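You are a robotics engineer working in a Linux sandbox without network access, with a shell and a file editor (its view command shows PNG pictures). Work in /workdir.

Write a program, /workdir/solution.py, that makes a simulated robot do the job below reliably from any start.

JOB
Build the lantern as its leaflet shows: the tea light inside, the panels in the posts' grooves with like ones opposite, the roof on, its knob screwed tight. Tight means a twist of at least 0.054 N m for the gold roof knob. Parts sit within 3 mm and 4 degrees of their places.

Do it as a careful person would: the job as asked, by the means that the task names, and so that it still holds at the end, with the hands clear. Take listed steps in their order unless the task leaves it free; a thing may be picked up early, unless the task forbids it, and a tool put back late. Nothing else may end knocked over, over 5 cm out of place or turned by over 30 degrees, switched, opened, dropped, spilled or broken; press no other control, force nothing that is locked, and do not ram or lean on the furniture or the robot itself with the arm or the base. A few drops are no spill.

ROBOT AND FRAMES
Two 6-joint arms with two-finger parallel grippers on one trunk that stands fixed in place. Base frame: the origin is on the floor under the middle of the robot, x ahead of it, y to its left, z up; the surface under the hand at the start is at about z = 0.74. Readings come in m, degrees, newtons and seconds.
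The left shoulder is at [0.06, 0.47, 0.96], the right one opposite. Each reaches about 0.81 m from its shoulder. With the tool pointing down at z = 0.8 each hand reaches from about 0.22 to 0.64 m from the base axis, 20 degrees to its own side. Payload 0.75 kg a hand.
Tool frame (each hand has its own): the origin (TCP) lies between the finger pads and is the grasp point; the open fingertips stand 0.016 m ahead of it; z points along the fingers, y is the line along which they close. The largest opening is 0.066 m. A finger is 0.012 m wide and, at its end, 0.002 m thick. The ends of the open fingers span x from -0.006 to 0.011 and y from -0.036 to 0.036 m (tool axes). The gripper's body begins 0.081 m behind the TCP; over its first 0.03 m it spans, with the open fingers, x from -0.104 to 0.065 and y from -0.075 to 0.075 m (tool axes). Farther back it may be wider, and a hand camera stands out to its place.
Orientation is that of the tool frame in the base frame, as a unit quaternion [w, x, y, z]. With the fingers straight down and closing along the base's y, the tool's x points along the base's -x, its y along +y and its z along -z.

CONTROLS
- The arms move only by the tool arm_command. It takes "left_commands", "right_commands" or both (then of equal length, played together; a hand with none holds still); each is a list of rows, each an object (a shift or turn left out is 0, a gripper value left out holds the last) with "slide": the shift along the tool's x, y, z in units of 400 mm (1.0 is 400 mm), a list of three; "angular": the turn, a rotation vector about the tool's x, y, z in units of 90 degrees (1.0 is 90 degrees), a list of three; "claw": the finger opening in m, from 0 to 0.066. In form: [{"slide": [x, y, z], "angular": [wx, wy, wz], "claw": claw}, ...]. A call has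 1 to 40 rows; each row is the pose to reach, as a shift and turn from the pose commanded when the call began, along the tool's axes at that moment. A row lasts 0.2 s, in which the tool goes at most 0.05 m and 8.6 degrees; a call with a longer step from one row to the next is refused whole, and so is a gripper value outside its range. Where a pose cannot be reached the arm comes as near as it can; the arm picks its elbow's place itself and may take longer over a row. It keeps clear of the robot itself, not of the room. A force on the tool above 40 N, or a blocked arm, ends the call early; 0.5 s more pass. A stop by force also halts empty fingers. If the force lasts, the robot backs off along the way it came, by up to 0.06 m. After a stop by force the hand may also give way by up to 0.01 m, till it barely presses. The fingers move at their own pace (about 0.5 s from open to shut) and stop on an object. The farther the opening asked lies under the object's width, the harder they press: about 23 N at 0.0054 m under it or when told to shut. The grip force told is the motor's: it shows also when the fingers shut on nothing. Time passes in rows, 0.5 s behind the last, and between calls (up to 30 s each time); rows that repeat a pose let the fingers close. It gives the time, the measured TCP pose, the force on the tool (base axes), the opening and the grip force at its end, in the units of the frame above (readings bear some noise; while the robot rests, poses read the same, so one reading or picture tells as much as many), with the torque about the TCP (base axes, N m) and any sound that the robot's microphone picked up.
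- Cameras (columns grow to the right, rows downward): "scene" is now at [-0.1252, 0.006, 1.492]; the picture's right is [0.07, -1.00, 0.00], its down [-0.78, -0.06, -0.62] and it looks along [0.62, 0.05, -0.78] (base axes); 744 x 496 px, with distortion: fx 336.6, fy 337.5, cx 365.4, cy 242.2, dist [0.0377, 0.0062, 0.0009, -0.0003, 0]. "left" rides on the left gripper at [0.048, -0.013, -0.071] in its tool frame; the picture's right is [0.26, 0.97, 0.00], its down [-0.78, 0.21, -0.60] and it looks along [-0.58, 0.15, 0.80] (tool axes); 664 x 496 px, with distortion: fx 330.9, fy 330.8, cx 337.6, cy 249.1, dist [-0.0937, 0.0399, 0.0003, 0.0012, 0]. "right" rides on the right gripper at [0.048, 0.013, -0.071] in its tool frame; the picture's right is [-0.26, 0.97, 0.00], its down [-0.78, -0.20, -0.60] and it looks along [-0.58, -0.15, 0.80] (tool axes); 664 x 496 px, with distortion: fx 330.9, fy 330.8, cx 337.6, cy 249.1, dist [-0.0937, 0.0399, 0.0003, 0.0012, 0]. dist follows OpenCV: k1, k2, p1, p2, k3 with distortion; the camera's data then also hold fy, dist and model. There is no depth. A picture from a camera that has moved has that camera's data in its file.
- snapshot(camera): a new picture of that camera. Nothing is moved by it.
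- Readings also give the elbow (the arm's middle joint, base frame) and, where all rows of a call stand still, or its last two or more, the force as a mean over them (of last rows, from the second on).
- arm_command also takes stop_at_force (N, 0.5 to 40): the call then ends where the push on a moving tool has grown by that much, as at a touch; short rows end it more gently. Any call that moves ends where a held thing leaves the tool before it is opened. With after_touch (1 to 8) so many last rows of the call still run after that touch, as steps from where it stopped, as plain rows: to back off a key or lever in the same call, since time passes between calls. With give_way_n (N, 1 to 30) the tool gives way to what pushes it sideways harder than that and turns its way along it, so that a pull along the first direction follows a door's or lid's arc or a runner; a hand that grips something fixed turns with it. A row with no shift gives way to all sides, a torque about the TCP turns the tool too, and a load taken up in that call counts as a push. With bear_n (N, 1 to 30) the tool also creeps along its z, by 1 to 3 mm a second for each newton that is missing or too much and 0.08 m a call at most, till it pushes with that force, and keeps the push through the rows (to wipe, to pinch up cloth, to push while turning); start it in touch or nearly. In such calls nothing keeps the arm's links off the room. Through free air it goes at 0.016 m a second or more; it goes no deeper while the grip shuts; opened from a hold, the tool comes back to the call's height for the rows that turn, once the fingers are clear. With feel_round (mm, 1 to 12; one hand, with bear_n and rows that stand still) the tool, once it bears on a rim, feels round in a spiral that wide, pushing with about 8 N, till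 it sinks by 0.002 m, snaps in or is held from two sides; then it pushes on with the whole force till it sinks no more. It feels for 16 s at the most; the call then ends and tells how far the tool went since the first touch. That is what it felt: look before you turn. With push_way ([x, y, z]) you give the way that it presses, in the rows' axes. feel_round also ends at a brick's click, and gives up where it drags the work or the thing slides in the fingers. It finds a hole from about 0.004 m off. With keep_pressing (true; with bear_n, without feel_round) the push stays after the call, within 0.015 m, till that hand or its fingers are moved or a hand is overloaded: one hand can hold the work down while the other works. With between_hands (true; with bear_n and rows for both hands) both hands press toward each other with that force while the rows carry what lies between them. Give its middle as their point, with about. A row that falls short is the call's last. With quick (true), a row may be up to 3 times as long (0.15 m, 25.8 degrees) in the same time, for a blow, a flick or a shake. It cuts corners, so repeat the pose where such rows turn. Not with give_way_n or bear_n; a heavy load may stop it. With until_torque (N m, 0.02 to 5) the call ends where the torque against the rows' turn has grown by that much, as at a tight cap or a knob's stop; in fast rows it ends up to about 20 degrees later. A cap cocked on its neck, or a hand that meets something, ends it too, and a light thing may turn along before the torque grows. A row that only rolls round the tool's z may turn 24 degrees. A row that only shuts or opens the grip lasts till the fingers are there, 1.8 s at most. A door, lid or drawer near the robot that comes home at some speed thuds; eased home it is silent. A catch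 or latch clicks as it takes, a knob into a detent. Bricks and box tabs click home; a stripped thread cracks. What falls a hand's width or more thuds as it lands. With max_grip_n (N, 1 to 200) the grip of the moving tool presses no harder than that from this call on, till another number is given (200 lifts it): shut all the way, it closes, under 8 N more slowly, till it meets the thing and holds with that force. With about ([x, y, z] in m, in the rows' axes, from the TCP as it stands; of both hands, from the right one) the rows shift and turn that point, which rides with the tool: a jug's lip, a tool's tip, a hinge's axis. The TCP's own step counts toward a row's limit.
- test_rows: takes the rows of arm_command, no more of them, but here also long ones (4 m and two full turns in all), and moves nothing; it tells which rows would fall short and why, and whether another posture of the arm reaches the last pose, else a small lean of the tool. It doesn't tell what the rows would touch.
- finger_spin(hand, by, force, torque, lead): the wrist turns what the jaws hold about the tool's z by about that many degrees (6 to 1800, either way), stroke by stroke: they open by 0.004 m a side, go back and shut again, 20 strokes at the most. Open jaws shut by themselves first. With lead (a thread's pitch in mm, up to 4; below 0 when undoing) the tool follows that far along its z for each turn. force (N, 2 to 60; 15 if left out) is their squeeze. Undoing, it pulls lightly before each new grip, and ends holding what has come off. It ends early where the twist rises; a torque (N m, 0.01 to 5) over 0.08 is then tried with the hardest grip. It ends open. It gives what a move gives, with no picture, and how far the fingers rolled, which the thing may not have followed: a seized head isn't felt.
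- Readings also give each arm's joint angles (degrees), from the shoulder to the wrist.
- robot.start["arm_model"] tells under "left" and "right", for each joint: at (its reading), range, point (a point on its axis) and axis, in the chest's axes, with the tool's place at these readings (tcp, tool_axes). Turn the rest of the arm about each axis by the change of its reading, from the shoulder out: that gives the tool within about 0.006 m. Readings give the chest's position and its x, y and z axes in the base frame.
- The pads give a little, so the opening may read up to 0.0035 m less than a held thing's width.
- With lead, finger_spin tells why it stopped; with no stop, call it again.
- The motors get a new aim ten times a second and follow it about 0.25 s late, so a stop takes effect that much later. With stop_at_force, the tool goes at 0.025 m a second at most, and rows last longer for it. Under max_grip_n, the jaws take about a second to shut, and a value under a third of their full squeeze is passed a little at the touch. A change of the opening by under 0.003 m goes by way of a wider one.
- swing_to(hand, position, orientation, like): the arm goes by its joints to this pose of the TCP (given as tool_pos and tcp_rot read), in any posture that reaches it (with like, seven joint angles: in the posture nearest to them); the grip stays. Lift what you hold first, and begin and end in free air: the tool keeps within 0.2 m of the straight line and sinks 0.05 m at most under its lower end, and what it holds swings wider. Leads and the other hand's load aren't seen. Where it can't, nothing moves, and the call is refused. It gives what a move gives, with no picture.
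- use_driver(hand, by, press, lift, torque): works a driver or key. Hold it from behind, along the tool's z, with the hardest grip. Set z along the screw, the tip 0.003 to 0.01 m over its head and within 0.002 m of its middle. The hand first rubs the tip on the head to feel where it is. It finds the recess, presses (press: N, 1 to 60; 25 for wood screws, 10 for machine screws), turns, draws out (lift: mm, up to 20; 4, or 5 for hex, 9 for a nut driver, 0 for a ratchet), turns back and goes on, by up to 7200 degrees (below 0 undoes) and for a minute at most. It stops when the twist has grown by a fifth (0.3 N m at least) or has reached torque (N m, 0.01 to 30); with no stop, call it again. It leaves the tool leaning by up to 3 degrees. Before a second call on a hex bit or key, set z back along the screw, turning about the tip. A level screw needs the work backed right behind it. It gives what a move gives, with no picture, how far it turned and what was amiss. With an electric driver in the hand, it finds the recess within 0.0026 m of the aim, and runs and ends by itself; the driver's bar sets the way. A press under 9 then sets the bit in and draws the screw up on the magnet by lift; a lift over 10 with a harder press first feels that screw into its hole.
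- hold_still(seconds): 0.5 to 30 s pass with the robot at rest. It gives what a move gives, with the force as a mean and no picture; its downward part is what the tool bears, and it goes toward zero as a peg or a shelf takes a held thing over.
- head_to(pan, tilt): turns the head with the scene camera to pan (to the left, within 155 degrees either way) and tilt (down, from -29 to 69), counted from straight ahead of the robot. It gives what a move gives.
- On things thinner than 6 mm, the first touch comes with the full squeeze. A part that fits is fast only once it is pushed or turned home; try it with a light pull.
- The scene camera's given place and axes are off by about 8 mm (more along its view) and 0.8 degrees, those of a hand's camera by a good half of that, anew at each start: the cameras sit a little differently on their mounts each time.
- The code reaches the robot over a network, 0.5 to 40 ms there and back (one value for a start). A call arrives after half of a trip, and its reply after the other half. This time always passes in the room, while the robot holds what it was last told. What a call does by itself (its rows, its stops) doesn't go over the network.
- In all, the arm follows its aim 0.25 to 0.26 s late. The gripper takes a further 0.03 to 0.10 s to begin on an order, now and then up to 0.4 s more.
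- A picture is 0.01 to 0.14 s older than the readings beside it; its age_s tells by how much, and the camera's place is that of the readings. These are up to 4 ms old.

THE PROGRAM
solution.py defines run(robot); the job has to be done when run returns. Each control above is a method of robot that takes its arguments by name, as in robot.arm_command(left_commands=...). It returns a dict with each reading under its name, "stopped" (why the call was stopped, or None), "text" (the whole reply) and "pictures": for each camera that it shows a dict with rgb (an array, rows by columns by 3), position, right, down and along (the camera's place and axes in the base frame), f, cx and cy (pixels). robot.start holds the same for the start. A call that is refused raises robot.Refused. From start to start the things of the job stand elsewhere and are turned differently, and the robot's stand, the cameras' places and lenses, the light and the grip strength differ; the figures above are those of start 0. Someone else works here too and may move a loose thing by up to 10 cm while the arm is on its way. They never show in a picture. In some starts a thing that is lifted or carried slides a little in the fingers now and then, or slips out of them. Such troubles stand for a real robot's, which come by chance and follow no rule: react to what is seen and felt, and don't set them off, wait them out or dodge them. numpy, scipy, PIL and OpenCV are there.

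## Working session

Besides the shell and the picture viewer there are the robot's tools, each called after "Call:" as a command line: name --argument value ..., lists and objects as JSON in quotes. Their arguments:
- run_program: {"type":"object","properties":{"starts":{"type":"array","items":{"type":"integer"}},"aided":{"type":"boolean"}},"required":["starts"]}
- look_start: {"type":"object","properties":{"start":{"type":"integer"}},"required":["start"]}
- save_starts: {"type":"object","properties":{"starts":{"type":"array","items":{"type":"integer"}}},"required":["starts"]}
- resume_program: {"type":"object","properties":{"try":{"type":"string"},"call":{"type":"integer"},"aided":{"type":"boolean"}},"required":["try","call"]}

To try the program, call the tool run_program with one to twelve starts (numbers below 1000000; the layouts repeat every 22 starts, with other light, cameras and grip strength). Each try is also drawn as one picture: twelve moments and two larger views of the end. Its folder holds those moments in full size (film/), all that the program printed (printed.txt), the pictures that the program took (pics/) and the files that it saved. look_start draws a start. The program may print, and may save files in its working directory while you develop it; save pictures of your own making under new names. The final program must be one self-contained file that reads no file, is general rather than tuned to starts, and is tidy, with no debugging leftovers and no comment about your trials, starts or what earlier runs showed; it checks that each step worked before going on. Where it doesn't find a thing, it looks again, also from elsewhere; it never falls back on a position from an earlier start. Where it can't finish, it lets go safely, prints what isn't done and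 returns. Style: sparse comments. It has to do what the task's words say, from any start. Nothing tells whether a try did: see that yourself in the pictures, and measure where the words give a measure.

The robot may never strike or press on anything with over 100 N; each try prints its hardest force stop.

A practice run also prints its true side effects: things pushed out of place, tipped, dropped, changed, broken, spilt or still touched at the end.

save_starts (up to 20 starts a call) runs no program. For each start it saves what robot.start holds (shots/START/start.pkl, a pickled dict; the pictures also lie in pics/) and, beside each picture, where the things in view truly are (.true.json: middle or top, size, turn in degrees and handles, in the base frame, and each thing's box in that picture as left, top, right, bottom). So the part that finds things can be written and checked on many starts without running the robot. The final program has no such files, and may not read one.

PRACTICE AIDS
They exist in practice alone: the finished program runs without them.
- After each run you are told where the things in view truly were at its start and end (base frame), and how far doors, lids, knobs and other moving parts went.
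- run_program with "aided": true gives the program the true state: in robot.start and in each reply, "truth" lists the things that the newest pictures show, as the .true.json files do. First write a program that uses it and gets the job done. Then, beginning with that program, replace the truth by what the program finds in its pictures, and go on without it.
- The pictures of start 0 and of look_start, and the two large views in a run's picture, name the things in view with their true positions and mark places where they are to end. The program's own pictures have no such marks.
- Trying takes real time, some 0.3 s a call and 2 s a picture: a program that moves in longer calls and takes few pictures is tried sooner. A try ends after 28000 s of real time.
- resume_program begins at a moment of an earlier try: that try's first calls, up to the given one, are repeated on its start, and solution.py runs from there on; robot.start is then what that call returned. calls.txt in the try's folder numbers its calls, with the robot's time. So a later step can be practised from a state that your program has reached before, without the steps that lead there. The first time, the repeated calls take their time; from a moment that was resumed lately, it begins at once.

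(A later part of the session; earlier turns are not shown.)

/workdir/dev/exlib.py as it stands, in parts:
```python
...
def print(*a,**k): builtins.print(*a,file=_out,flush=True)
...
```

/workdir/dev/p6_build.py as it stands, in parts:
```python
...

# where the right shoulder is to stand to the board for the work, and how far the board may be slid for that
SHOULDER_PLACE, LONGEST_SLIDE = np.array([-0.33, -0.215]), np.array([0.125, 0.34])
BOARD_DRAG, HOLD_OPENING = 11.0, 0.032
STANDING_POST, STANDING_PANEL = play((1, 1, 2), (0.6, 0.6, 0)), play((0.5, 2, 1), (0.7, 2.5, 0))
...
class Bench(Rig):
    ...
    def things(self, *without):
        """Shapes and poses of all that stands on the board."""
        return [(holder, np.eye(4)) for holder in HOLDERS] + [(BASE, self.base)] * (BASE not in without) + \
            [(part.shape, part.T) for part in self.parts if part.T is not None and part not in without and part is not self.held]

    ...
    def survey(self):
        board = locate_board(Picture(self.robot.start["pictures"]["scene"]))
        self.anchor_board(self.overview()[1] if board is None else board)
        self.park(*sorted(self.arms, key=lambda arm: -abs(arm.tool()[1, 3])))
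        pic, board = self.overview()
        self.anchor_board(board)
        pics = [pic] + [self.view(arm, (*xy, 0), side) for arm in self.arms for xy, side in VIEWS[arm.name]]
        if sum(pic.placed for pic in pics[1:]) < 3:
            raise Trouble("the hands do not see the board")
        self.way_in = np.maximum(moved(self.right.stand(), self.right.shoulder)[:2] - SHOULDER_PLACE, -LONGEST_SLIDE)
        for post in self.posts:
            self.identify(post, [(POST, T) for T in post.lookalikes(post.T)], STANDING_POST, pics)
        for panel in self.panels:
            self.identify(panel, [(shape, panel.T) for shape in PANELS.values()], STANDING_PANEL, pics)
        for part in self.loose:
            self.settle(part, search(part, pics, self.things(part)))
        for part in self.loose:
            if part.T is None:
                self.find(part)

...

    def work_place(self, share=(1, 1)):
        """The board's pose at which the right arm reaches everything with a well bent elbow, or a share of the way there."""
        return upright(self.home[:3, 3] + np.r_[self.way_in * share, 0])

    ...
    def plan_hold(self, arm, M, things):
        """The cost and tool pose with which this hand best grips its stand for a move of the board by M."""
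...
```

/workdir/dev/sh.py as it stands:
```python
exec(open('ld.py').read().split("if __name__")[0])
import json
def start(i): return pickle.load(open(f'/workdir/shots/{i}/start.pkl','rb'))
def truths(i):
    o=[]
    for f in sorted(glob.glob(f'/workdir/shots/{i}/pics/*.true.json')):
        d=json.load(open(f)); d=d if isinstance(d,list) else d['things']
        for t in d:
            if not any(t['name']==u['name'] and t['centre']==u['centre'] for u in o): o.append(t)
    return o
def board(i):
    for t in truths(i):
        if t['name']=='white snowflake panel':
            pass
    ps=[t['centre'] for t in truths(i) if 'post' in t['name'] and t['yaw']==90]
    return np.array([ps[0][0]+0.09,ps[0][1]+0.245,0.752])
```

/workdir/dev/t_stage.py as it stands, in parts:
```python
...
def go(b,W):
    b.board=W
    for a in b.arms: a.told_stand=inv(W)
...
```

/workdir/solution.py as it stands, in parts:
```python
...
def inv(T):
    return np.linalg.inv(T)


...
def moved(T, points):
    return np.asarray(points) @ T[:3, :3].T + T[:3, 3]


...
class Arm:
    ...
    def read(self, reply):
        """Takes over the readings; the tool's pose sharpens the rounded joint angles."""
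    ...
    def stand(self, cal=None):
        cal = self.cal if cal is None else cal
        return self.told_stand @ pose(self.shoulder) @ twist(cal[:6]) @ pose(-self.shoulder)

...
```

```bash
cd /workdir/dev; cat p4_rig.py p5_find.py dbg.py e14.py t_stage.py
```

```text
# ---------------------------------------------------------------- moving and looking

class Rig:
    """The robot, moved and read in the board's frame."""

    def __init__(self, robot):
        self.robot = robot
        self.left, self.right = self.arms = [Arm(name, robot.start) for name in ("left", "right")]
        self.reply = robot.start
        self.mishaps = (Trouble, robot.Refused, np.linalg.LinAlgError)

    def take(self, reply):
        self.reply = reply
        for arm in self.arms:
            arm.read(reply)

    def command(self, aims, claw=None):
        """Plays each arm's motor aims together."""
        rows = {arm.name + "_commands": arm.rows(part, claw) for arm, part in aims.items()}
        self.take(self.robot.arm_command(**rows))
        stopped = self.reply["stopped"]
        hear(self.reply)
        if stopped or "as far as the arm can" in self.reply["text"]:
            for arm in aims:
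                self.anchor(arm)
            raise Trouble("a move ended early: " + str(stopped or "out of reach"))
        for arm, part in aims.items():
            arm.aim = part[-1]

    def anchor(self, arm):
        """Makes the arm's aim known again, where it stands."""
        arm.aim = arm.relax()
        T = arm.chain(arm.aim)[2]
        x, y, z, w = Rotation.from_matrix(T[:3, :3]).as_quat().tolist()
        try:
            self.take(self.robot.swing_to(hand=arm.name, position=T[:3, 3].tolist(), orientation=[w, x, y, z],
                                          like=np.insert(arm.aim, 2, 0).tolist()))
        except self.robot.Refused:
            note("anchor refused")
            arm.aim = arm.q.copy()

    def follow(self, arm, path, claw=None, free=True, push=(0, 0, 0)):
        start, aims = arm.q, arm.spaced(arm.aims_for(np.asarray(path), push=push))
        for first in range(0, len(aims), 40):
            self.command({arm: aims[first:first + 40]}, claw)
        if free:
            arm.adapt(0.2 * ((arm.q - start) * arm.way > 0.8))

    def glide(self, arm, T, step=0.012, partly=False, **options):
        """Moves the tool straight to T, or if partly will do, as far toward it as the arm reaches."""
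        start = arm.tool()
        d = gap(start, T)
        n = max(1, math.ceil(max(np.linalg.norm(d[3:]), 0.15 * np.linalg.norm(d[:3])) / step))
        path, room = arm.solve(np.array([nudged(start, d * k / n) for k in range(1, n + 1)]))
        reached = (room > -4) & (np.abs(path - arm.q).max(1) < 120)
        if not reached[-1] and not partly:
            raise Trouble("a pose is out of reach")
        if reached.any():
            self.follow(arm, path[reached], **options)

    def hover(self, arm, T, point, tolerance, tries=6):
        """Lowers the tool to T, again from above until the joints' friction is learnt and a point of the tool arrives true."""
        goal, top = arm.solve(raised(T, (0, 0.01)))[0]
        top = goal + np.where(top > goal + 0.02, 1, -1) * np.maximum(np.abs(goal - top), 0.45)
        for k in range(tries):
            self.follow(arm, [top], free=False)
            self.follow(arm, np.linspace(top, goal, 4)[1:], free=False)
            arm.adapt(0.8 / (k + 1) ** 0.6)
            miss = moved(T, point) - moved(arm.tool(), point)
            note("  hover", k, miss * 1e3, arm.force.round())
            if np.linalg.norm(tolerance @ miss) < 1 + 0.1 * k and abs(miss[2]) < 0.0015:
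                break

    def lift(self, arm, height, step=0.012, **options):
        self.glide(arm, shifted(arm.tool(), height * UP), step, True, **options)

    def wiggle(self, arm):
        """Circles the hand by a millimetre or two with waist and wrist, so that the push stays as it is."""
        a = np.arange(1, 21) * math.pi / 4
        size = np.abs(np.sin(a / 5)) ** 0.5
        self.command({arm: arm.aim + np.outer(size * np.sin(a), (0.45, 0, 0, 0, 0, 0)) + np.outer(size * np.cos(a), (0, 0, 0, 0, 0.75, 0))})

    def roll(self, arm, angle, step=23.5):
        """Turns the last joint alone, to this reading."""
        n = max(1, math.ceil(abs(angle - arm.aim[5]) / step))
        self.command({arm: np.linspace(arm.aim, np.r_[arm.aim[:5], angle], n + 1)[1:]})

    def grip(self, arm, width):
        self.command({arm: [arm.aim]}, min(width, 0.066))

    def look(self, arm):
        """A picture from the hand, placed by the board's grid where that shows."""
        reply = self.robot.snapshot(camera=arm.name)
        pic = Picture(reply["pictures"][arm.name], arm.camera())
        guess = pic.T
        found = len(arm.sights) > 2 and locate_by_grid(pic, True) or locate_by_grid(pic, False)
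        if found:
            pic.T = found[0]
            if len(arm.sights) > 1 or settle_cell(pic):
                arm.learn(pic.T, found[1])
            else:
                found = None
        note("look", arm.name, "miss", gap(guess, pic.T) * ([57.3] * 3 + [1e3] * 3) if found else None)
        pic.placed, pic.T = bool(found), arm.camera()
        keep(pic, arm, reply)
        return pic


# ---------------------------------------------------------------- finding things

def locate_board(pic):
    """The board's pose in the robot's frame, or None; the scene picture is then placed in the board's frame."""
    value = pic.blue().astype(np.float32) - (likeness(pic.hue, HUES["wood"]) > 0.3)
    cell, best = 0.006, (0, None)
    grid = np.stack(np.meshgrid(np.arange(-0.45, 0.45, cell), np.arange(-0.85, 0.85, cell), 0, indexing="ij"), -1)[:, :, 0]
    for yaw in range(-45, 46, 3):
        points = moved(upright([0.5, 0, TABLE_HEIGHT + BOARD[2]], yaw), grid)
        uv = pic.project(points)
        cover = cv2.blur(sample(value, uv) * pic.inside(uv), tuple(int(n) for n in BOARD[1::-1] / cell))
        cover[np.abs(points[..., 0] - 0.55) > 0.28] = 0
        if cover.max() > best[0]:
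            best = cover.max(), upright(points[np.unravel_index(cover.argmax(), cover.shape)], yaw)
    if best[0] < 0.15:
        return None
    fit = Fit(PLATE_TOP, best[1], play((0.8, 0.8, 2), (10, 10, 6)), [pic])
    note("board", best[0], fit.support, fit.seen, fit.T[:3, 3], yaw_of(fit.T), tilt_of(fit.T))
    if fit.support < 0.3:
        return None
    pic.T = inv(fit.T) @ pic.told
    eye, way = pic.told[:3, 3], fit.T[:3, 3] - pic.told[:3, 3]
    return upright(eye + way * (best[1][2, 3] - eye[2]) / way[2], yaw_of(fit.T))


def silhouettes(pic, things):
    mask = np.zeros(pic.rgb.shape[:2], np.uint8)
    for shape, T in things:
        for solid in shape.solids:
            points = moved(T, solid)
            if ((points - pic.T[:3, 3]) @ pic.T[:3, 2]).min() > 0.02:
                cv2.fillConvexPoly(mask, cv2.convexHull(pic.project(points).round().astype(np.int32)), 1)
    return cv2.dilate(mask, np.ones((3, 3), np.uint8)) > 0


def level_at(xy):
    return np.where((np.abs(xy) < BOARD[:2] / 2).all(-1), 0, -BOARD[2])


def likely_places(part, pics, things, count=4):
    """Places where the pictures agree on a patch of the part's colour and size."""
    colour, height, radius = part.patch
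    xy = np.stack(np.meshgrid(np.arange(-0.28, 0.3, 0.003), np.arange(-0.48, 0.5, 0.003), indexing="ij"), -1)
    points = np.dstack([xy, level_at(xy) + height])
    total, weight = np.zeros(xy.shape[:2]), np.full(xy.shape[:2], 0.7)
    for pic in pics:
        free = ~pic.robot & ~silhouettes(pic, things)
        like = likeness(pic.hue, HUES[colour]) * free
        if colour == "white":
            like *= np.clip(pic.soft.min(2) / 45 - 1.5, 0, 1)
        sums = cv2.integral(np.dstack([like, free]).astype(np.float32), sdepth=cv2.CV_64F)
        depth = (points - pic.T[:3, 3]) @ pic.T[:3, 2]
        uv, r = pic.project(points) + 0.5, pic.K[0, 0] * radius / np.maximum(depth, 0.05)

        def within(scale):
            low, high = (np.clip(uv + s * scale * r[..., None], 0, free.shape[::-1]).round().astype(int) for s in (-1, 1))
            return sums[high[..., 1], high[..., 0]] - sums[low[..., 1], high[..., 0]] \
                - sums[high[..., 1], low[..., 0]] + sums[low[..., 1], low[..., 0]]

        core, rim = within(0.65), within(1.6) - within(1.15)
        share = np.minimum(core[..., 1] / (1.3 * r) ** 2, 1) * np.minimum(rim[..., 1] / (1.5 * r) ** 2, 1) * (depth > 0.05)
        total += share * (core[..., 0] / (core[..., 1] + 1) - rim[..., 0] / (rim[..., 1] + 1))
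        weight += share
    score, places = total / weight, []
    while len(places) < count and score.max() > 0.12:
        places.append(xy[np.unravel_index(score.argmax(), score.shape)])
        note("   place", part.name, places[-1] * 1e3, score.max())
        score[np.linalg.norm(xy - places[-1], axis=2) < 1.5 * radius] = 0
    return places


def resting_poses(part, xy):
    """Ways in which a loose part may stand at this place, each with the spread to allow for."""
    _, height, radius = part.patch
    over = np.abs(xy) - BOARD[:2] / 2
    square = part.symmetry == 90
    slack = 2 + 80 * radius
    for yaw in (0, 30, 60) if square else (0,):
        yield upright(np.r_[xy, level_at(xy)], yaw), play((0, 0, 10 * square), (slack, slack, 0))
        if abs(over.max()) < radius:
            tip = spin(np.cross(UP, unit(np.r_[np.sign(xy) * (over > -radius), 0])) * math.atan2(BOARD[2], 1.3 * radius))
            R = tip @ about(2, yaw)
            yield pose(np.r_[xy, height - 0.004] - R[:, 2] * height, R), play((5, 5, 10 * square), (slack, slack, 2), UP * height)


def best_pictures(shape, T, pics, things, count=3):
    def worth(pic):
        edges = Edges(shape, T, pic, things)
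        return (edges.weight * (sample(pic.robot.view(np.uint8), edges.uv[None])[0] == 0)).sum() if len(edges.uv) else 0

    return sorted(pics, key=worth, reverse=True)[:count]


def merit(fit):
    return fit.support * min(1.0, fit.seen / 30) ** 0.5


def evidence(fit):
    return fit.score - 0.55 * fit.seen


def search(part, pics, things, most=0.4):
    """The best fit of a loose part to the pictures, wherever it lies, or None."""
    best = None
    for xy in likely_places(part, pics, things) if part.patch else ():
        poses = list(resting_poses(part, xy))
        views = best_pictures(part.shape, poses[0][0], pics, things)
        for T, spread in poses:
            fit = Fit(part.shape, T, spread, views, things)
            worth = merit(fit) * (1 if tilt_of(T) < 0.1 else 0.9)
            note("     fit", show(fit.T), fit.support, fit.seen)
            if worth > most:
                best, most = fit, worth
        if best and most > 0.6:
            break
    return best


import os, pickle
np.set_printoptions(precision=2, suppress=True, linewidth=220)
_out = open('out.txt', 'w') if 'runs' in os.getcwd() else None
_n = [0]; _truth = {}
U6 = np.array([57.3] * 3 + [1e3] * 3)
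def show(T): return np.r_[T[:3, 3] * 1e3, yaw_of(T), tilt_of(T)]
def note(*a):
    print(*[round(float(x), 3) if isinstance(x, (float, np.floating)) else x for x in a], file=_out, flush=True)
def keep(pic, arm, reply):
    if _out is None: return
    _n[0] += 1
    d = {k: v for k, v in vars(pic).items() if k in ('K', 'dist', 'T', 'told', 'placed')}
    d['png'] = cv2.imencode('.png', pic.rgb)[1]; d['truth'] = reply.get('truth'); d['name'] = 'scene'
    if arm: d.update(name=arm.name, q=arm.q, cal=arm.cal, mount=arm.mount(), tool=arm.tool(), width=arm.width)
    pic.number = _n[0]; pic.truth = d['truth']
    note('  pic', _n[0])
    with open('pic%03d.pkl' % _n[0], 'wb') as f: pickle.dump(d, f)
    if d['truth'] and arm and _B: tell(d['truth'])
_B = []
def hear(reply):
    extra = [l for l in reply["text"].split("\n") if l and not l.startswith(("left_", "right_", "chest", "head", "time_s")) and "joints allow a turn" not in l]
    if extra and extra != _truth.get('extra'): note("  HEAR", reply['time_s'], reply["stopped"], extra)
    _truth['extra'] = extra
def tell(truth):
    b = _B[0]; base = [t for t in truth if t['name'] == 'lantern base']
    if base: _truth['base'] = base[0]
    if 'base' not in _truth: return
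    B = upright(np.array(_truth['base']['centre']) - [0, 0, 0.009], _truth['base']['yaw'] + 90); s = ''
    for t in truth:
        p = moved(inv(B), t['centre']) * 1e3
        if np.abs(p[:2]).max() < 70 and any(n in t['name'] for n in ('light', 'post', 'panel', 'roof', 'knob')):
            line = '%s(%.0f %.0f z%.0f y%.0f t%.0f) ' % (t['name'].split()[-1], p[0], p[1], (t['foot_top_z'][0] - 0.752) * 1e3, t['yaw'] - _truth['base']['yaw'] - 90, t['tilt'])
            if line not in _truth.setdefault('seen', set()): s += line; _truth['seen'].add(line)
    if s: note('    TRUE', s)
class Counted:
    def __init__(s, robot, n=0): s.r, s.n, s.start, s.Refused = robot, n, robot.start, robot.Refused
    def __getattr__(s, k):
        def call(**a):
            s.n += 1; return getattr(s.r, k)(**a)
        return call
def shapes(): return [POST, LIGHT, ROOF, KNOB, *PANELS.values()]
def save(b, tag):
    d = {k: v for k, v in vars(b).items() if k not in ('robot', 'pictures', 'reply', 'mishaps')}
    class P(pickle.Pickler):
        def persistent_id(s, o): return shapes().index(o) if isinstance(o, Shape) else None
        def reducer_override(s, o): return (globals_new, (type(o).__name__,), vars(o)) if isinstance(o, (Arm, Part)) and 0 else NotImplemented
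    flat = dict(d); arms = [vars(a) for a in b.arms]; parts = [vars(p) for p in b.parts]
    for k in ('left', 'right', 'arms', 'arm', 'light', 'posts', 'panels', 'roof', 'knob', 'parts', 'loose'): flat.pop(k, None)
    flat['held'] = b.parts.index(b.held) if b.held else None
    with open('state_%s.pkl' % tag, 'wb') as f: P(f).dump((flat, arms, parts, b.robot.n, dict(_truth), b.robot.start['arm_model'] if 'arm_model' in b.robot.start else None))
    note('=== state', tag, 'call', b.robot.n, 't', b.reply['time_s'])
def restore(robot, path):
    class U(pickle.Unpickler):
        def persistent_load(s, i): return shapes()[i]
    flat, arms, parts, n, tr, _ = U(open(path, 'rb')).load()
    b = Builder.__new__(Builder); vars(b).update(flat); b.robot = Counted(robot, n); b.reply = robot.start; b.mishaps = (Trouble, robot.Refused, np.linalg.LinAlgError)
    b.left, b.right = b.arms = [Arm.__new__(Arm) for _ in arms]
    for a, v in zip(b.arms, arms): a.push = np.zeros(3); vars(a).update(v); a.cal = np.r_[a.cal, np.zeros(len(CAL_SPREAD) - len(a.cal))]
    b.light, b.posts, b.panels, b.roof, b.knob = kit(); b.parts = [b.light, *b.posts, *b.panels, b.roof, b.knob]
    for p, v in zip(b.parts, parts): vars(p).update({k: x for k, x in v.items() if k not in ('grips',)})
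    b.loose = [b.roof, b.light, b.knob]
    b.held = None if b.held is None else b.parts[b.held]; b.arm = b.right
    _truth.update(tr); _B.append(b); return b
def mark(b, tag): save(b, tag)

_run = run
_init = Builder.__init__
def _hook(s, robot): _init(s, robot); _B.append(s)
Builder.__init__ = _hook
def run(robot):
    try: _run(Counted(robot))
    except Exception:
        import traceback; note(traceback.format_exc()); raise
exec(open('sh.py').read())
import time
def note(*a): pass
def make(i):
    class R: pass
    r=R(); r.Refused=Trouble; r.start=start(i); b=Builder(r); B=board(i); b.anchor_board(upright(B)); b.way_in=np.maximum(moved(b.right.stand(),b.right.shoulder)[:2]-SHOULDER_PLACE,-LONGEST_SLIDE)
    for part,n in ((b.roof,'lantern roof'),(b.light,'tea light'),(b.knob,'knob')):
        t=[t for t in truths(i) if n in t['name']]
        if not t: print('  no truth',n); continue
        t=t[0]; c=np.array(t['centre'])-B
        R=about(2,t['yaw'])
        if t['tilt']>1:
            over=np.abs(c[:2])-BOARD[:2]/2; d=np.r_[np.sign(c[:2])*(over==over.max()),0]
            R=spin(np.cross(UP,d)*math.radians(t['tilt']))@R
        part.T=pose(c-R@part.shape.middle,R)
        if t['tilt']<=1: part.T[2,3]=level_at(c[:2])
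    for k,p in enumerate(b.panels): p.shape=PANELS['white' if k<2 else 'red']
    return b
def go(b,W):
    b.board=W
    for a in b.arms: a.told_stand=inv(W)
def aside(b,part):
    c,arm,goals=b.plan_aside(part,b.arms)
    if arm is None: return ' %s %s NO ASIDE;'%(part.name,show(part.T).round())
    s=' %s %s->%s %s %.1f;'%(part.name,show(part.T).round(),(goals[0][:2,3]*1e3).round(),arm.name,c); part.T=plan_move(arm,part,goals,b.obstacles(arm,part),0.03,care=0.2)[2]; return s
if __name__=='__main__':
  for i in map(int,sys.argv[1:]) if sys.argv[1:] else range(22):
    t0=time.time(); b=make(i); s='%d'%i
    for rnd in (0,1):
      for part in b.loose:
        if part.T is not None and (b.hinders_slide(part) or part is b.light and not b.fetchable(part,b.light.turns(b.base@pose(UP*LIGHT_SEAT)))):
            r=aside(b,part)
            if 'NO' in r:
                if not rnd: continue
                W=b.station_for(part); s+=' STATION %s'%((inv(b.board)@W)[:2,3]*1e3).round(); s+=' holds %s'%np.array([b.plan_hold(a,inv(b.board)@W,b.things())[0] for a in b.arms]).round(1); go(b,W)
                r=aside(b,part)
            s+=r
    W=b.work_place(); M=inv(b.board)@W
    s+=' holds %s'%np.array([b.plan_hold(a,M,b.things())[0] for a in b.arms]).round(1)
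    go(b,W)
    def tryit(part,goals,rise,opt=None):
        global s
        if part.T is None: return
        c=plan_move(b.right,part,goals,b.obstacles(b.right,part),rise,opt)[0]
        if c==np.inf: s+=' LAZY'+aside(b,part); c=plan_move(b.right,part,goals,b.obstacles(b.right,part),rise,opt)[0]
        s+=' %s %.1f'%(part.name,c); part.T=goals[0]
    tryit(b.light,b.light.turns(b.base@pose(UP*LIGHT_SEAT)),0.026)
    for k,p in enumerate(b.posts): p.T=b.base@upright(np.r_[0.042*CORNERS[k],POST_SEAT],90*k)
    for k,p in enumerate(b.panels[:3]): p.T=b.base@upright((0,0,0),(0,180,270)[k])@pose((0.042,0,PANEL_SEAT))
    tryit(b.panels[3],[b.base@T for T in b.panels[3].turns(upright((0,0,0),90)@pose((0.042,0,PANEL_SEAT)))],0.128)
    for k,p in enumerate(b.panels): p.T=b.base@upright((0,0,0),90*k)@pose((0.042,0,PANEL_SEAT))
    tryit(b.roof,b.roof.turns(b.base@pose(UP*ROOF_SEAT)),0.0265)
    tryit(b.knob,b.knob.turns(b.roof.T@pose(UP*STUD_TOP)),0.02,SCREWING_GRIPS)
    print(s,'%.0fs'%(time.time()-t0),flush=True)
```

```bash
cd /workdir/dev; cat sh.py; python3 - <<'E'
exec(open('sh.py').read())
for i in range(22): print(i, board(i).round(3))
E
ls ../runs | tail -20; cat o.sh ev.py st.py ld.py
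```

```text
exec(open('ld.py').read().split("if __name__")[0])
import json
def start(i): return pickle.load(open(f'/workdir/shots/{i}/start.pkl','rb'))
def truths(i):
    o=[]
    for f in sorted(glob.glob(f'/workdir/shots/{i}/pics/*.true.json')):
        d=json.load(open(f)); d=d if isinstance(d,list) else d['things']
        for t in d:
            if not any(t['name']==u['name'] and t['centre']==u['centre'] for u in o): o.append(t)
    return o
def board(i):
    for t in truths(i):
        if t['name']=='white snowflake panel':
            pass
    ps=[t['centre'] for t in truths(i) if 'post' in t['name'] and t['yaw']==90]
    return np.array([ps[0][0]+0.09,ps[0][1]+0.245,0.752])
0 [0.5  0.02 0.75]
1 [0.4  0.02 0.75]
2 [ 0.45 -0.03  0.75]
3 [ 0.45 -0.03  0.75]
4 [0.55 0.02 0.75]
5 [ 0.45 -0.03  0.75]
6 [ 0.5  -0.03  0.75]
7 [0.45 0.07 0.75]
8 [0.5  0.02 0.75]
9 [0.45 0.07 0.75]
10 [ 0.55 -0.03  0.75]
11 [0.4  0.02 0.75]
12 [ 0.5  -0.13  0.75]
13 [ 0.5  -0.08  0.75]
14 [0.5  0.02 0.75]
15 [0.45 0.02 0.75]
16 [0.45 0.02 0.75]
17 [ 0.45 -0.03  0.75]
18 [ 0.5  -0.03  0.75]
19 [ 0.4  -0.08  0.75]
20 [ 0.5  -0.13  0.75]
21 [0.4  0.07 0.75]
032_start21
032_start3
032_start5
032_start6
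033_start25
033_start28
033_start29
033_start30
033_start31
033_start33
033_start34
033_start35
033_start39
033_start42
037_start28
037_start46
037_start47
037_start48
037_start54
037_start56
#!/bin/bash
# o.sh RUN [from-state]
f=$(ls -d /workdir/runs/$1*/ | head -1)out.txt
if [ -n "$2" ]; then sed -n "/=== state $2 /,\$p" $f; else cat $f; fi | grep -v "^  pic\|^look .* miss \[" | cut -c1-200
import sys,re,glob,numpy as np
np.set_printoptions(precision=1,suppress=True,linewidth=200)
for f in sorted(sum((glob.glob('/workdir/runs/%s*/out.txt'%a) for a in sys.argv[1:]),[])):
    part=None; ev=[]; probes=0; first=True
    for l in open(f):
        if l.startswith('plan'): part=l.split()[2]; P=np.array(l.split('[')[1].split(']')[0].split(),float); probes=0; first=True
        if l.startswith('  probe'): probes+=1
        m=re.match(r'close fit \[(.*?)\] (\S+)',l)
        if m:
            a=np.array(m[1].split(),float)
            if np.linalg.norm(a[:2]-P[:2])>5 or float(m[2])<0.45: ev.append('%s moved %s s%s'%(part,a[:2]-P[:2],m[2]))
        m=re.match(r'held fit (\S+) \[(.*?)\] (\S+)',l)
        if m:
            a=np.array(m[2].split(),float)
            if (np.linalg.norm(a[3:])>(4.5 if first else 2.5) or float(m[3])<0.45) and not probes: ev.append('%s slid %s s%s'%(part,a,m[3]))
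            first=False
        if l.startswith(('TROUBLE','STOPPED')) and (not ev or ev[-1]!=l.strip()): ev.append(l.strip())
    print(f.split('/')[-2],'; '.join(ev)[:420])
import sys,re,glob,collections,numpy as np
np.set_printoptions(precision=2,suppress=True,linewidth=200)
H=collections.defaultdict(list); P=collections.defaultdict(list)
for f in sorted(glob.glob('/workdir/runs/%s*/out.txt'%sys.argv[1])):
    part=None; s=f.split('/')[-2]+' '; n=0; t0=0
    for l in open(f):
        if l.startswith('plan'): part=l.split()[2]
        m=re.match(r'  hover (\S+) \[(.*?)\]',l)
        if m: H[part,m[1]=='0'].append([float(x) for x in m[2].split()])
        m=re.match(r'  probe \[(.*?)\] (\S+) \[(.*?)\]',l)
        if m: n+=1; P[part].append([float(x) for x in m[1].split()][3:])
        m=re.match(r'  wiggled \[(.*?)\]',l)
        if m: P['wiggle'].append([float(x) for x in m[1].split()][3:])
        m=re.match(r'=== state (\S+) call (\d+) t (\S+)',l)
        if m: s+='%s:%d/%.0fs '%(m[1],n,float(m[3])-t0); n=0; t0=float(m[3])
        if l.startswith('TROUBLE'): s+='T '
    print(s)
for k in sorted(H): a=np.array(H[k]); print(k,len(a),'mean',a.mean(0),'sd',a.std(0))
for k in P:
    a=np.array(P[k]); ok=a[:,2]<1.8; print(k,len(a),'ok',ok.sum(),'ok mean',a[ok].mean(0),a[ok].std(0),'caught',a[~ok].mean(0) if (~ok).any() else '')
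import sys,glob,os
_src=''.join(open('/workdir/dev/'+f).read() for f in sorted(os.listdir('/workdir/dev')) if f[0]=='p' and f[1].isdigit() and f.endswith('.py'))+open('/workdir/dev/dbg.py').read()
open('/tmp/all_%d.py'%os.getpid(),'w').write(_src)
exec(compile(_src,'/tmp/all_%d.py'%os.getpid(),'exec'))
def rundir(run=None):
    if run is None: return sorted(glob.glob('/workdir/runs/*/'),key=os.path.getmtime)[-1]
    return sorted(glob.glob(f'/workdir/runs/{run}*/'))[-1]
def load(run=None,only=None):
    out={}
    for f in sorted(glob.glob(rundir(run)+'pic[0-9]*.pkl')):
        n=int(f[-7:-4])
        if only and n not in only: continue
        d=pickle.load(open(f,'rb'))
        K=d['K']; p=Picture(dict(rgb=cv2.imdecode(d.pop('png'),1),f=K[0,0],fy=K[1,1],cx=K[0,2],cy=K[1,2],dist=d['dist'],right=[1,0,0],down=[0,1,0],along=[0,0,1],position=[0,0,0]))
        vars(p).update(d); p.number=n; out[n]=p
    return out
def sheet(ims,cols=3,sc=1,out='/tmp/m.png',rot=False,labels=None):
    o=[]
    for i,im in enumerate(ims):
        lab=labels[i] if labels else str(getattr(im,'number',''))
        im=getattr(im,'rgb',im)
        if rot: im=im[::-1,::-1]
        im=cv2.resize(im,None,fx=sc,fy=sc,interpolation=cv2.INTER_CUBIC if sc>1 else cv2.INTER_AREA)
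        cv2.putText(im,lab,(4,14),0,0.5,(255,255,0),1); o.append(im)
    H=max(i.shape[0] for i in o);W=max(i.shape[1] for i in o)
    o=[np.pad(i,((0,H-i.shape[0]),(0,W-i.shape[1]),(0,0))) for i in o]
    while len(o)%cols: o.append(np.zeros_like(o[0]))
    cv2.imwrite(out,np.vstack([np.hstack(o[i:i+cols]) for i in range(0,len(o),cols)])[...,::-1])
def ortho(p,T,u0,u1,v0,v1,res,gamma=1):
    """view of the plane z=0 of frame T; u right, v up"""
    U,V=np.meshgrid(np.arange(u0,u1,res)+res/2,np.arange(v1,v0,-res)-res/2)
    uv=p.project(moved(T,np.stack([U,V,0*U],-1))).astype(np.float32)
    im=cv2.remap(p.rgb,uv[...,0],uv[...,1],cv2.INTER_CUBIC)
    return (255*(im/255.)**gamma).astype(np.uint8)
def ticks(im,u0,u1,v0,v1,res,st):
    im=im.copy()
    for u in np.arange(math.ceil(u0/st)*st,u1,st):
        x=int(round((u-u0)/res)); im[::4,x:x+1]=(0,255,255); cv2.putText(im,'%g'%round(u*1e3,1),(x+1,im.shape[0]-3),0,0.35,(255,255,0),1)
    for v in np.arange(math.ceil(v0/st)*st,v1,st):
        y=int(round((v1-v)/res)); im[y:y+1,::4]=(0,255,255); cv2.putText(im,'%g'%round(v*1e3,1),(1,y-1),0,0.35,(255,255,0),1)
    return im
U6=np.array([57.3]*3+[1e3]*3)
def overlay(shape,T,p,sc=4,others=(),pad=25,size=None):
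    e=Edges(shape,T,p,others)
    if not len(e.uv): return np.zeros((50,50,3),np.uint8)
    e.search(4)
    lo=np.maximum(e.uv.min(0)-pad,0).astype(int); hi=np.minimum(e.uv.max(0)+pad,p.rgb.shape[1::-1]).astype(int)
    if size: sc=size/max(hi-lo)
    im=cv2.resize((255*(p.rgb[lo[1]:hi[1],lo[0]:hi[0]]/255.)**0.75).astype(np.uint8),None,fx=sc,fy=sc,interpolation=cv2.INTER_CUBIC)
    m=np.minimum(1,2*(e.strengths*np.exp(-0.5*e.offsets**2)).max(1))
    for uv,k,w,o in zip(e.uv,m,e.weight,e.open):
        c=(0,0,255) if not o or w==0 else (int(255*(1-k)),int(255*k),0)
        cv2.circle(im,tuple((((uv-lo+0.5)*sc-0.5)*16).round().astype(int).tolist()),16,c,-1,cv2.LINE_AA,4)
    return im[::-1,::-1].copy()
def show(T): return np.r_[T[:3,3]*1e3,yaw_of(T),tilt_of(T)]
if __name__=='__main__':
    n=list(map(int,sys.argv[4:])); P=load(None if sys.argv[1]=='-' else sys.argv[1],n)
    sheet([P[i] for i in n],int(sys.argv[2]),float(sys.argv[3]),rot=True)
```

```bash
cd /workdir/dev; cp -r /workdir/dev /workdir/dev_backup_a 2>/dev/null; python3 - <<'E'
import re
s=open('p6_build.py').read()
s=s.replace('''# where the right shoulder is to stand to the board for the work, and how far the board may be slid for that
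SHOULDER_PLACE, LONGEST_SLIDE = np.array([-0.33, -0.215]), np.array([0.125, 0.34])
''','''# where the right shoulder is to stand to the board for the work; a longer pull would take the board's feet off the table
SHOULDER_PLACE, LONGEST_PULL, LONGEST_PUSH = np.array([-0.33, -0.215]), 0.078, 0.36
''')
s=s.replace('''        self.way_in = np.maximum(moved(self.right.stand(), self.right.shoulder)[:2] - SHOULDER_PLACE, -LONGEST_SLIDE)
''','''        self.way_in = self.plan_way_in()
''')
s=s.replace('''    def work_place(self, share=(1, 1)):''','''    def plan_way_in(self):
        """The shift that takes the board to the work place; what the pull falls short by is partly made up sideways."""
        x, y = moved(self.right.stand(), self.right.shoulder)[:2] - SHOULDER_PLACE
        return np.maximum([x, y + 0.45 * min(x + LONGEST_PULL, 0)], [-LONGEST_PULL, -LONGEST_PUSH])

    def work_place(self, share=(1, 1)):''')
open('p6_build.py','w').write(s)
s=open('t_stage.py').read()
s=s.replace("b.way_in=np.maximum(moved(b.right.stand(),b.right.shoulder)[:2]-SHOULDER_PLACE,-LONGEST_SLIDE)","b.way_in=b.plan_way_in()")
s=s.replace("    go(b,W)\n    def tryit","    go(b,W); s+=' back %s'%np.array([b.plan_hold(a,inv(M),b.things(*b.loose))[0] for a in b.arms]).round(1)\n    def tryit")
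open('t_stage.py','w').write(s)
E
(python3 t_stage.py 0 1 2 3 4 5 6 7 8 9 10 > /tmp/a.txt &  python3 t_stage.py 11 12 13 14 15 16 17 18 19 20 21 > /tmp/b.txt; wait); cat /tmp/a.txt /tmp/b.txt | cut -c1-330
```

```text
0 holds [1.8 0.7] back [1.9 0.7] tea light 2.0 panel 2.7 roof 1.9 knob 2.3 16s
1 STATION [  0. -69.] holds [1.8 0.6] knob [158. 110.   0. -53.   0.]->[-90.  60.] right 4.2; holds [0.6 0.6] back [0.7 0.6] tea light 2.1 panel 2.4 roof 1.9 knob 2.2 48s
2 tea light [157. 237.   0.  91.   0.]->[-90.   0.] left 4.9; holds [1.8 0.6] back [1.8 0.6] tea light 1.9 panel 2.4 roof 2.1 knob 2.2 16s
3 knob [164. -53.   0. -60.   0.]->[-70. 100.] right 6.7; holds [1.8 0.6] back [1.8 0.6] tea light 1.9 panel 2.4 roof 2.0 knob 2.1 14s
4 tea light [-171. -137.   -4.  124.   28.]->[-90.   0.] right 1.0; holds [2.  0.8] back [2.3 0.8] tea light 2.1 panel 4.4 roof 2.5 knob 2.7 15s
5 holds [1.8 0.6] back [1.8 0.6] tea light 2.0 panel 2.4 roof 2.1 LAZY knob [  -9. -114.    0.  -36.    0.]->[-90.  60.] right 0.7; knob 2.2 17s
6 tea light [-172.  224.   -4.   52.   27.]->[-90.   0.] left 1.0; holds [1.8 0.7] back [1.9 0.7] tea light 2.0 panel 2.7 roof 2.0 knob 2.2 13s
7 holds [1.8 0.6] back [1.8 0.6] tea light 1.9 panel 2.4 roof 2.0 knob 2.6 16s
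8 tea light [-174. -102.   -4. -173.   26.]->[-90.   0.] right 1.0; holds [1.8 0.7] back [1.9 0.7] tea light 2.0 panel 2.7 roof 1.9 LAZY knob [  6. 117.   0. 137.   0.]->[-90.  60.] right 0.8; knob 2.3 16s
9 holds [1.8 0.6] back [1.8 0.6] tea light 1.9 panel 2.4 roof 1.9 knob 2.2 16s
10 knob [-186.   27.  -12. -175.    0.]->[-90.  60.] left 1.1; STATION [-78.   0.] holds [1.9 0.8] tea light [124. 339.   0. -52.   0.]->[-90. -20.] left 1.1; holds [0.8 0.7] back [1.  0.7] tea light 2.1 panel 4.4 roof 2.1 knob 2.5 25s
11 holds [1.8 0.6] back [1.8 0.6] tea light 1.9 panel 2.4 roof 2.0 knob 2.2 16s
12 holds [1.9 0.7] back [1.9 0.7] tea light 1.9 panel 2.7 roof 1.9 knob 2.5 16s
13 holds [1.9 0.7] back [1.9 0.7] tea light 2.1 panel 2.7 roof 2.2 knob 2.3 16s
14 roof [ -26.  258.    0. -105.    0.]->[-90. 180.] left 0.7; knob [-162. -288.    0. -111.    0.]->[-90.  60.] right 1.2; holds [1.8 0.7] back [1.9 0.7] tea light 2.1 panel 2.7 roof 1.9 knob 2.3 14s
15 roof [-129.  330.   -1. -176.    7.]->[-90. 180.] left 0.7; tea light [ 118.  255.    0. -128.    0.]->[-90.   0.] left 1.2; holds [1.8 0.6] back [1.8 0.6] tea light 1.9 panel 2.4 roof 1.9 knob 2.2 16s
  no truth knob
16 holds [1.8 0.6] back [1.8 0.6] tea light 1.9 panel 2.4 roof 2.1 12s
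17 holds [1.8 1.4] back [1.8 0.6] tea light 1.9 panel 2.4 roof 2.0 knob 2.2 16s
18 roof [-135.  319.   -1.  -90.    6.]->[-110.  180.] left 0.7; holds [1.8 0.7] back [1.9 0.7] tea light 1.9 panel 2.7 roof 1.9 knob 2.4 15s
19 holds [1.8 0.6] back [1.8 0.6] tea light 1.9 panel 2.4 roof 1.9 LAZY knob [   7. -125.    0.   93.    0.]->[-90.  60.] right 0.7; knob 2.2 16s
20 holds [1.9 0.8] back [1.9 0.7] tea light 1.9 panel 2.7 roof 2.3 knob 2.3 16s
21 tea light [120. 329.   0. -64.   0.]->[-90.   0.] left 1.7; holds [2.6 1.1] back [1.8 0.6] tea light 1.9 panel 2.4 roof 2.2 knob 2.2 20s
```

```bash
cd /workdir/dev; ./o.sh 037_start54 roof10 | head -120
```

```text
=== state roof10 call 388 t 559.5
plan right knob 2.313 [-88.78  60.34   0.   -30.     0.  ] -> [ 39.82   0.67 170.12  60.34   0.12] lean 0.0 q [ 29.  22.  82.  -3.  76. 162.] [ 2.41 -0.65 15.  ]
close fit [-89.64  60.21   0.   -30.     0.  ] 0.996 81.521
  hover 0 [-0.89 -1.43 -0.89] [1. 2. 3.]
  hover 1 [ 0.05 -1.31 -1.21] [1. 2. 3.]
  hover 2 [-0.04  0.03 -0.33] [1. 1. 2.]
width 23.5 [-0.33 -0.14  0.11 -0.25 -0.39 -0.74]
held fit 1 [ 1.53  0.2   0.05 -0.14 -0.33 -2.98] 0.707 104.012
    TRUE knob(-4 0 z195 y165 t2) 
held fit 1 [ 0.32 -0.43 -0.12 -0.11 -0.08 -0.49] 0.703 103.729
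refit [ 0.14  0.    0.1   0.35 -0.49 -1.28] 0.891 219.152
  hover 0 [-0.38  1.52  1.08] [1. 0. 3.]
  hover 1 [-0.41  0.09 -0.64] [2. 1. 3.]
    TRUE knob(-2 -1 z173 y166 t2) 
held fit 1 [-0.03  0.22 -0.02  0.    0.14  0.73] 0.706 103.932
refit [-0.17 -0.06  0.07 -0.02  0.05  1.01] 0.842 202.302
knob hold [-0.34 -0.27 22.52] 178.176
  on stud [ 0.52 -0.21 56.9 ] [1. 1. 6.]
  turned [-0.44 -0.16 55.96] [ 0. -1.  6.] [-0.16  0.02  0.  ]
    TRUE roof(-2 0 z113 y-180 t0) knob(-3 0 z170 y-74 t0) 
held fit 1 [-1.32 -0.08 -0.08  0.05  0.33 -0.6 ] 0.554 92.141
refit [-0.07  0.38  0.05 -0.82 -0.44  1.37] 0.946 173.96
  pulled [-0.74 -0.53 59.67] 56.298 [ 1. -0. -4.]
    TRUE post(42 41 z4 y0 t1) roof(-1 0 z110 y-180 t1) knob(-2 0 z167 y-74 t1) 
refit [-0.09 -0.17  0.97  0.56  0.64  0.26] 0.865 245.769
refit [ 0.    0.    0.    0.04 -0.08 -0.17] 0.83 86.266
stroke 56.132 [-0.47  0.32  5.45] [ 0.    0.02 -0.02]
  hover 0 [ 0.09 -0.27 -0.16] [2. 1. 2.]
  HEAR 664.3 None ['fingers rolled: 660.0', 'strokes: 9']
  spun [ 2.32 -3.43  4.77] 146.473 37.8
    TRUE post(-43 42 z3 y89 t1) post(40 -43 z4 y-90 t1) panel(41 -1 z18 y-91 t1) panel(-2 -42 z17 y0 t1) panel(-43 1 z17 y-91 t1) panel(-1 42 z17 y-180 t1) roof(-3 0 z110 y-180 t1) knob(-3 0 z165 y-3 
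refit [ 0.01 -0.19 -0.97 -1.18 -0.13 -0.03] 0.922 234.152
refit [ 0.    0.    0.    0.36 -0.11 -1.88] 0.844 71.142
stroke 54.254 [ 1.22 -3.21  2.53] [-0.06  0.07  0.02]
  hover 0 [-0.49  1.36 -3.41] [1. 1. 3.]
  hover 1 [-0.42  0.41 -0.72] [ 2. -0.  3.]
  HEAR 751.8 None ['fingers rolled: 720.0', 'strokes: 5']
  spun [1.03 0.82 2.86] 57.105 65.7
    TRUE post(-42 42 z3 y89 t1) post(42 41 z4 y-1 t1) panel(41 -2 z18 y-91 t1) panel(-1 41 z17 y-181 t1) roof(-3 -1 z110 y-181 t1) knob(-3 -1 z163 y4 t1) 
refit [ 0.05  0.07 -0.35 -0.5  -0.79  0.01] 0.906 248.75
refit [ 0.    0.    0.    0.11 -0.02 -2.07] 0.876 82.378
stroke 52.182 [ 0.56 -0.06  0.63] [-0.03  0.03 -0.01]
  HEAR 822.1 None ['fingers rolled: 608.0', 'strokes: 9']
  spun [ 1.61 -1.64  5.68] 147.116 37.6
    TRUE post(-42 43 z3 y89 t1) post(43 42 z4 y0 t1) panel(41 -1 z18 y-90 t0) panel(-1 -42 z17 y0 t1) panel(1 42 z17 y-180 t1) knob(-2 1 z161 y165 t1) 
refit [-0.03 -0.03  0.48  0.49  0.28  0.12] 0.915 241.697
refit [ 0.    0.    0.    0.15 -0.03 -1.51] 0.881 73.94
stroke 50.67 [ 2.14 -1.37  4.05] [ 0.02  0.1  -0.01]
  hover 0 [-0.32  0.31 -0.26] [2. 0. 3.]
  HEAR 853.5 the grip shut on nothing ['fingers rolled: 219.0', 'strokes: 2', 'stopped: the grip shut on nothing']
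  spun [-0.52 -0.07  2.61] 89.706 0.2
    TRUE light(2 5 z23 y36 t13) post(-32 -26 z32 y177 t19) post(-33 56 z16 y90 t17) post(50 -30 z23 y-90 t17) post(50 53 z7 y-3 t17) panel(51 13 z22 y-89 t16) panel(11 -26 z39 y-4 t18) panel(-32 17 z3
refit [-0.07 -0.19  0.29  0.06 -0.41 -0.24] 0.037 232.893
refit [0.   0.   0.   0.12 0.14 0.36] 0.005 103.24
stroke 50.67 [-0.79  2.18  1.6 ] [ 0.01  0.06 -0.01]
  hover 0 [ 0.52 -0.78  0.24] [ 0. -0.  3.]
  hover 1 [-0.25  0.91 -0.26] [2. 1. 3.]
  hover 2 [ 0.05  0.61 -0.16] [2. 1. 4.]
  HEAR 868.5 the jaws are shut, and hold nothing ['fingers rolled: 0.0', 'strokes: 0', 'stopped: the jaws are shut, and hold nothing']
  spun [-0.69  1.3  -1.42] -120.363 0.2
    TRUE light(1 0 z14 y39 t4) post(-39 -42 z11 y180 t4) post(-37 42 z11 y90 t5) post(48 -43 z5 y-90 t6) post(48 43 z5 y0 t6) panel(48 -0 z19 y-90 t6) panel(3 -43 z19 y-1 t4) panel(-38 -0 z25 y-90 t5)
refit [-0.04 -0.28 -0.67  0.19 -0.61  1.26] 0.051 251.871
refit [ 0.    0.    0.    0.13  0.03 -0.66] 0.006 86.868
stroke 50.67 [-0.9   2.22 -1.27] [ 0.07 -0.04  0.  ]
  hover 0 [ 0.23 -0.09 -0.12] [2. 0. 3.]
  HEAR 878.1 the jaws are shut, and hold nothing ['fingers rolled: 0.0', 'strokes: 0', 'stopped: the jaws are shut, and hold nothing']
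  spun [ 0.63  0.5  -0.69] -119.956 0.0
refit [-0.01 -0.12 -0.65 -0.53 -0.01  0.12] 0.049 251.839
refit [ 0.    0.    0.    0.   -0.3  -2.51] 0.025 86.059
stroke 50.67 [ 0.23  0.73 -0.66] [0.05 0.06 0.01]
  HEAR 885.6 the jaws are shut, and hold nothing ['fingers rolled: 0.0', 'strokes: 0', 'stopped: the jaws are shut, and hold nothing']
  spun [-0.07  0.9  -1.38] -120.045 0.0
refit [-0.02 -0.26 -0.67 -0.15 -0.19  0.49] 0.049 245.862
refit [ 0.    0.    0.   -0.01 -0.31 -2.5 ] 0.028 85.861
stroke 50.67 [-0.25  1.16 -1.68] [0.07 0.01 0.  ]
  hover 0 [ 0.6  -1.05  0.07] [2. 1. 4.]
  hover 1 [-0.77  0.23 -0.31] [2. 1. 3.]
  hover 2 [-0.35 -0.02 -0.7 ] [1. 0. 3.]
  HEAR 898.8 the jaws are shut, and hold nothing ['fingers rolled: 0.0', 'strokes: 0', 'stopped: the jaws are shut, and hold nothing']
  spun [-0.44  0.38 -0.91] -120.172 0.2
refit [-0.17 -0.42 -0.65  0.1   0.13  0.23] 0.049 247.88
refit [ 0.    0.    0.    0.05 -0.27 -2.5 ] 0.028 85.973
stroke 50.67 [-0.74  0.67 -1.11] [ 0.03  0.01 -0.02]
  hover 0 [-0.06  0.03  0.68] [1. 1. 3.]
  HEAR 908.1 the jaws are shut, and hold nothing ['fingers rolled: 0.0', 'strokes: 0', 'stopped: the jaws are shut, and hold nothing']
  spun [0.45 0.49 0.93] -120.156 0.0
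refit [-0.38 -0.56 -0.67  0.31  0.09  0.49] 0.051 247.947
refit [ 0.    0.    0.    0.14  0.06 -0.73] 0.006 87.419
stroke 50.67 [0.3  0.73 0.84] [0.07 0.02 0.01]
  hover 0 [-0.71  0.17 -0.06] [ 2. -0.  3.]
  hover 1 [ 0.18  0.34 -0.27] [2. 0. 4.]
  HEAR 919.4 the jaws are shut, and hold nothing ['fingers rolled: 0.0', 'strokes: 0', 'stopped: the jaws are shut, and hold nothing']
  spun [ 0.32  0.51 -0.09] -120.17 0.1
TROUBLE the knob does not come down tight
local fit [ 39.71   0.11 162.88   0.61   0.19] 0.004 98.129
local fit [ 38.47   0.56 169.09  60.3    0.43] 0.004 100.072
local fit [-87.74  61.34  -2.09 -30.01   0.75] 0.015 64.096
   place knob [176. 159.] 0.285
   place knob [164. 141.] 0.2
   place knob [164.  -9.] 0.198
   place knob [155.  12.] 0.18
     fit [177.3  157.25 -12.     0.     0.  ] 0.084 39.121
     fit [169.58 158.86  -1.41   0.11  32.96] 0.076 35.386
     fit [165.68 138.69   0.     0.     0.  ] 0.217 45.709
     fit [155.28 137.73  -2.46   0.3   34.41] 0.155 51.343
     fit [159.25  -8.05   0.     0.     0.  ] 0.153 65.482
     fit [151.04 -10.19  -1.     1.22  35.75] 0.172 66.33
     fit [154.37  10.75   0.     0.     0.  ] 0.148 60.658
     fit [146.6   10.39  -1.28  -0.58  33.9 ] 0.144 56.812
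local fit [ 39.71   0.11 162.88   0.61   0.19] 0.004 98.129
local fit [ 38.47   0.56 169.09  60.3    0.43] 0.004 100.072
local fit [-87.74  61.34  -2.09 -30.01   0.75] 0.015 64.096
   place knob [176. 159.] 0.285
   place knob [164. 141.] 0.2
   place knob [164.  -9.] 0.198
   place knob [155.  12.] 0.18
     fit [177.3  157.25 -12.     0.     0.  ] 0.084 39.121
     fit [169.58 158.86  -1.41   0.11  32.96] 0.076 35.386
     fit [165.68 138.69   0.     0.     0.  ] 0.217 45.709
     fit [155.28 137.73  -2.46   0.3   34.41] 0.155 51.343
```

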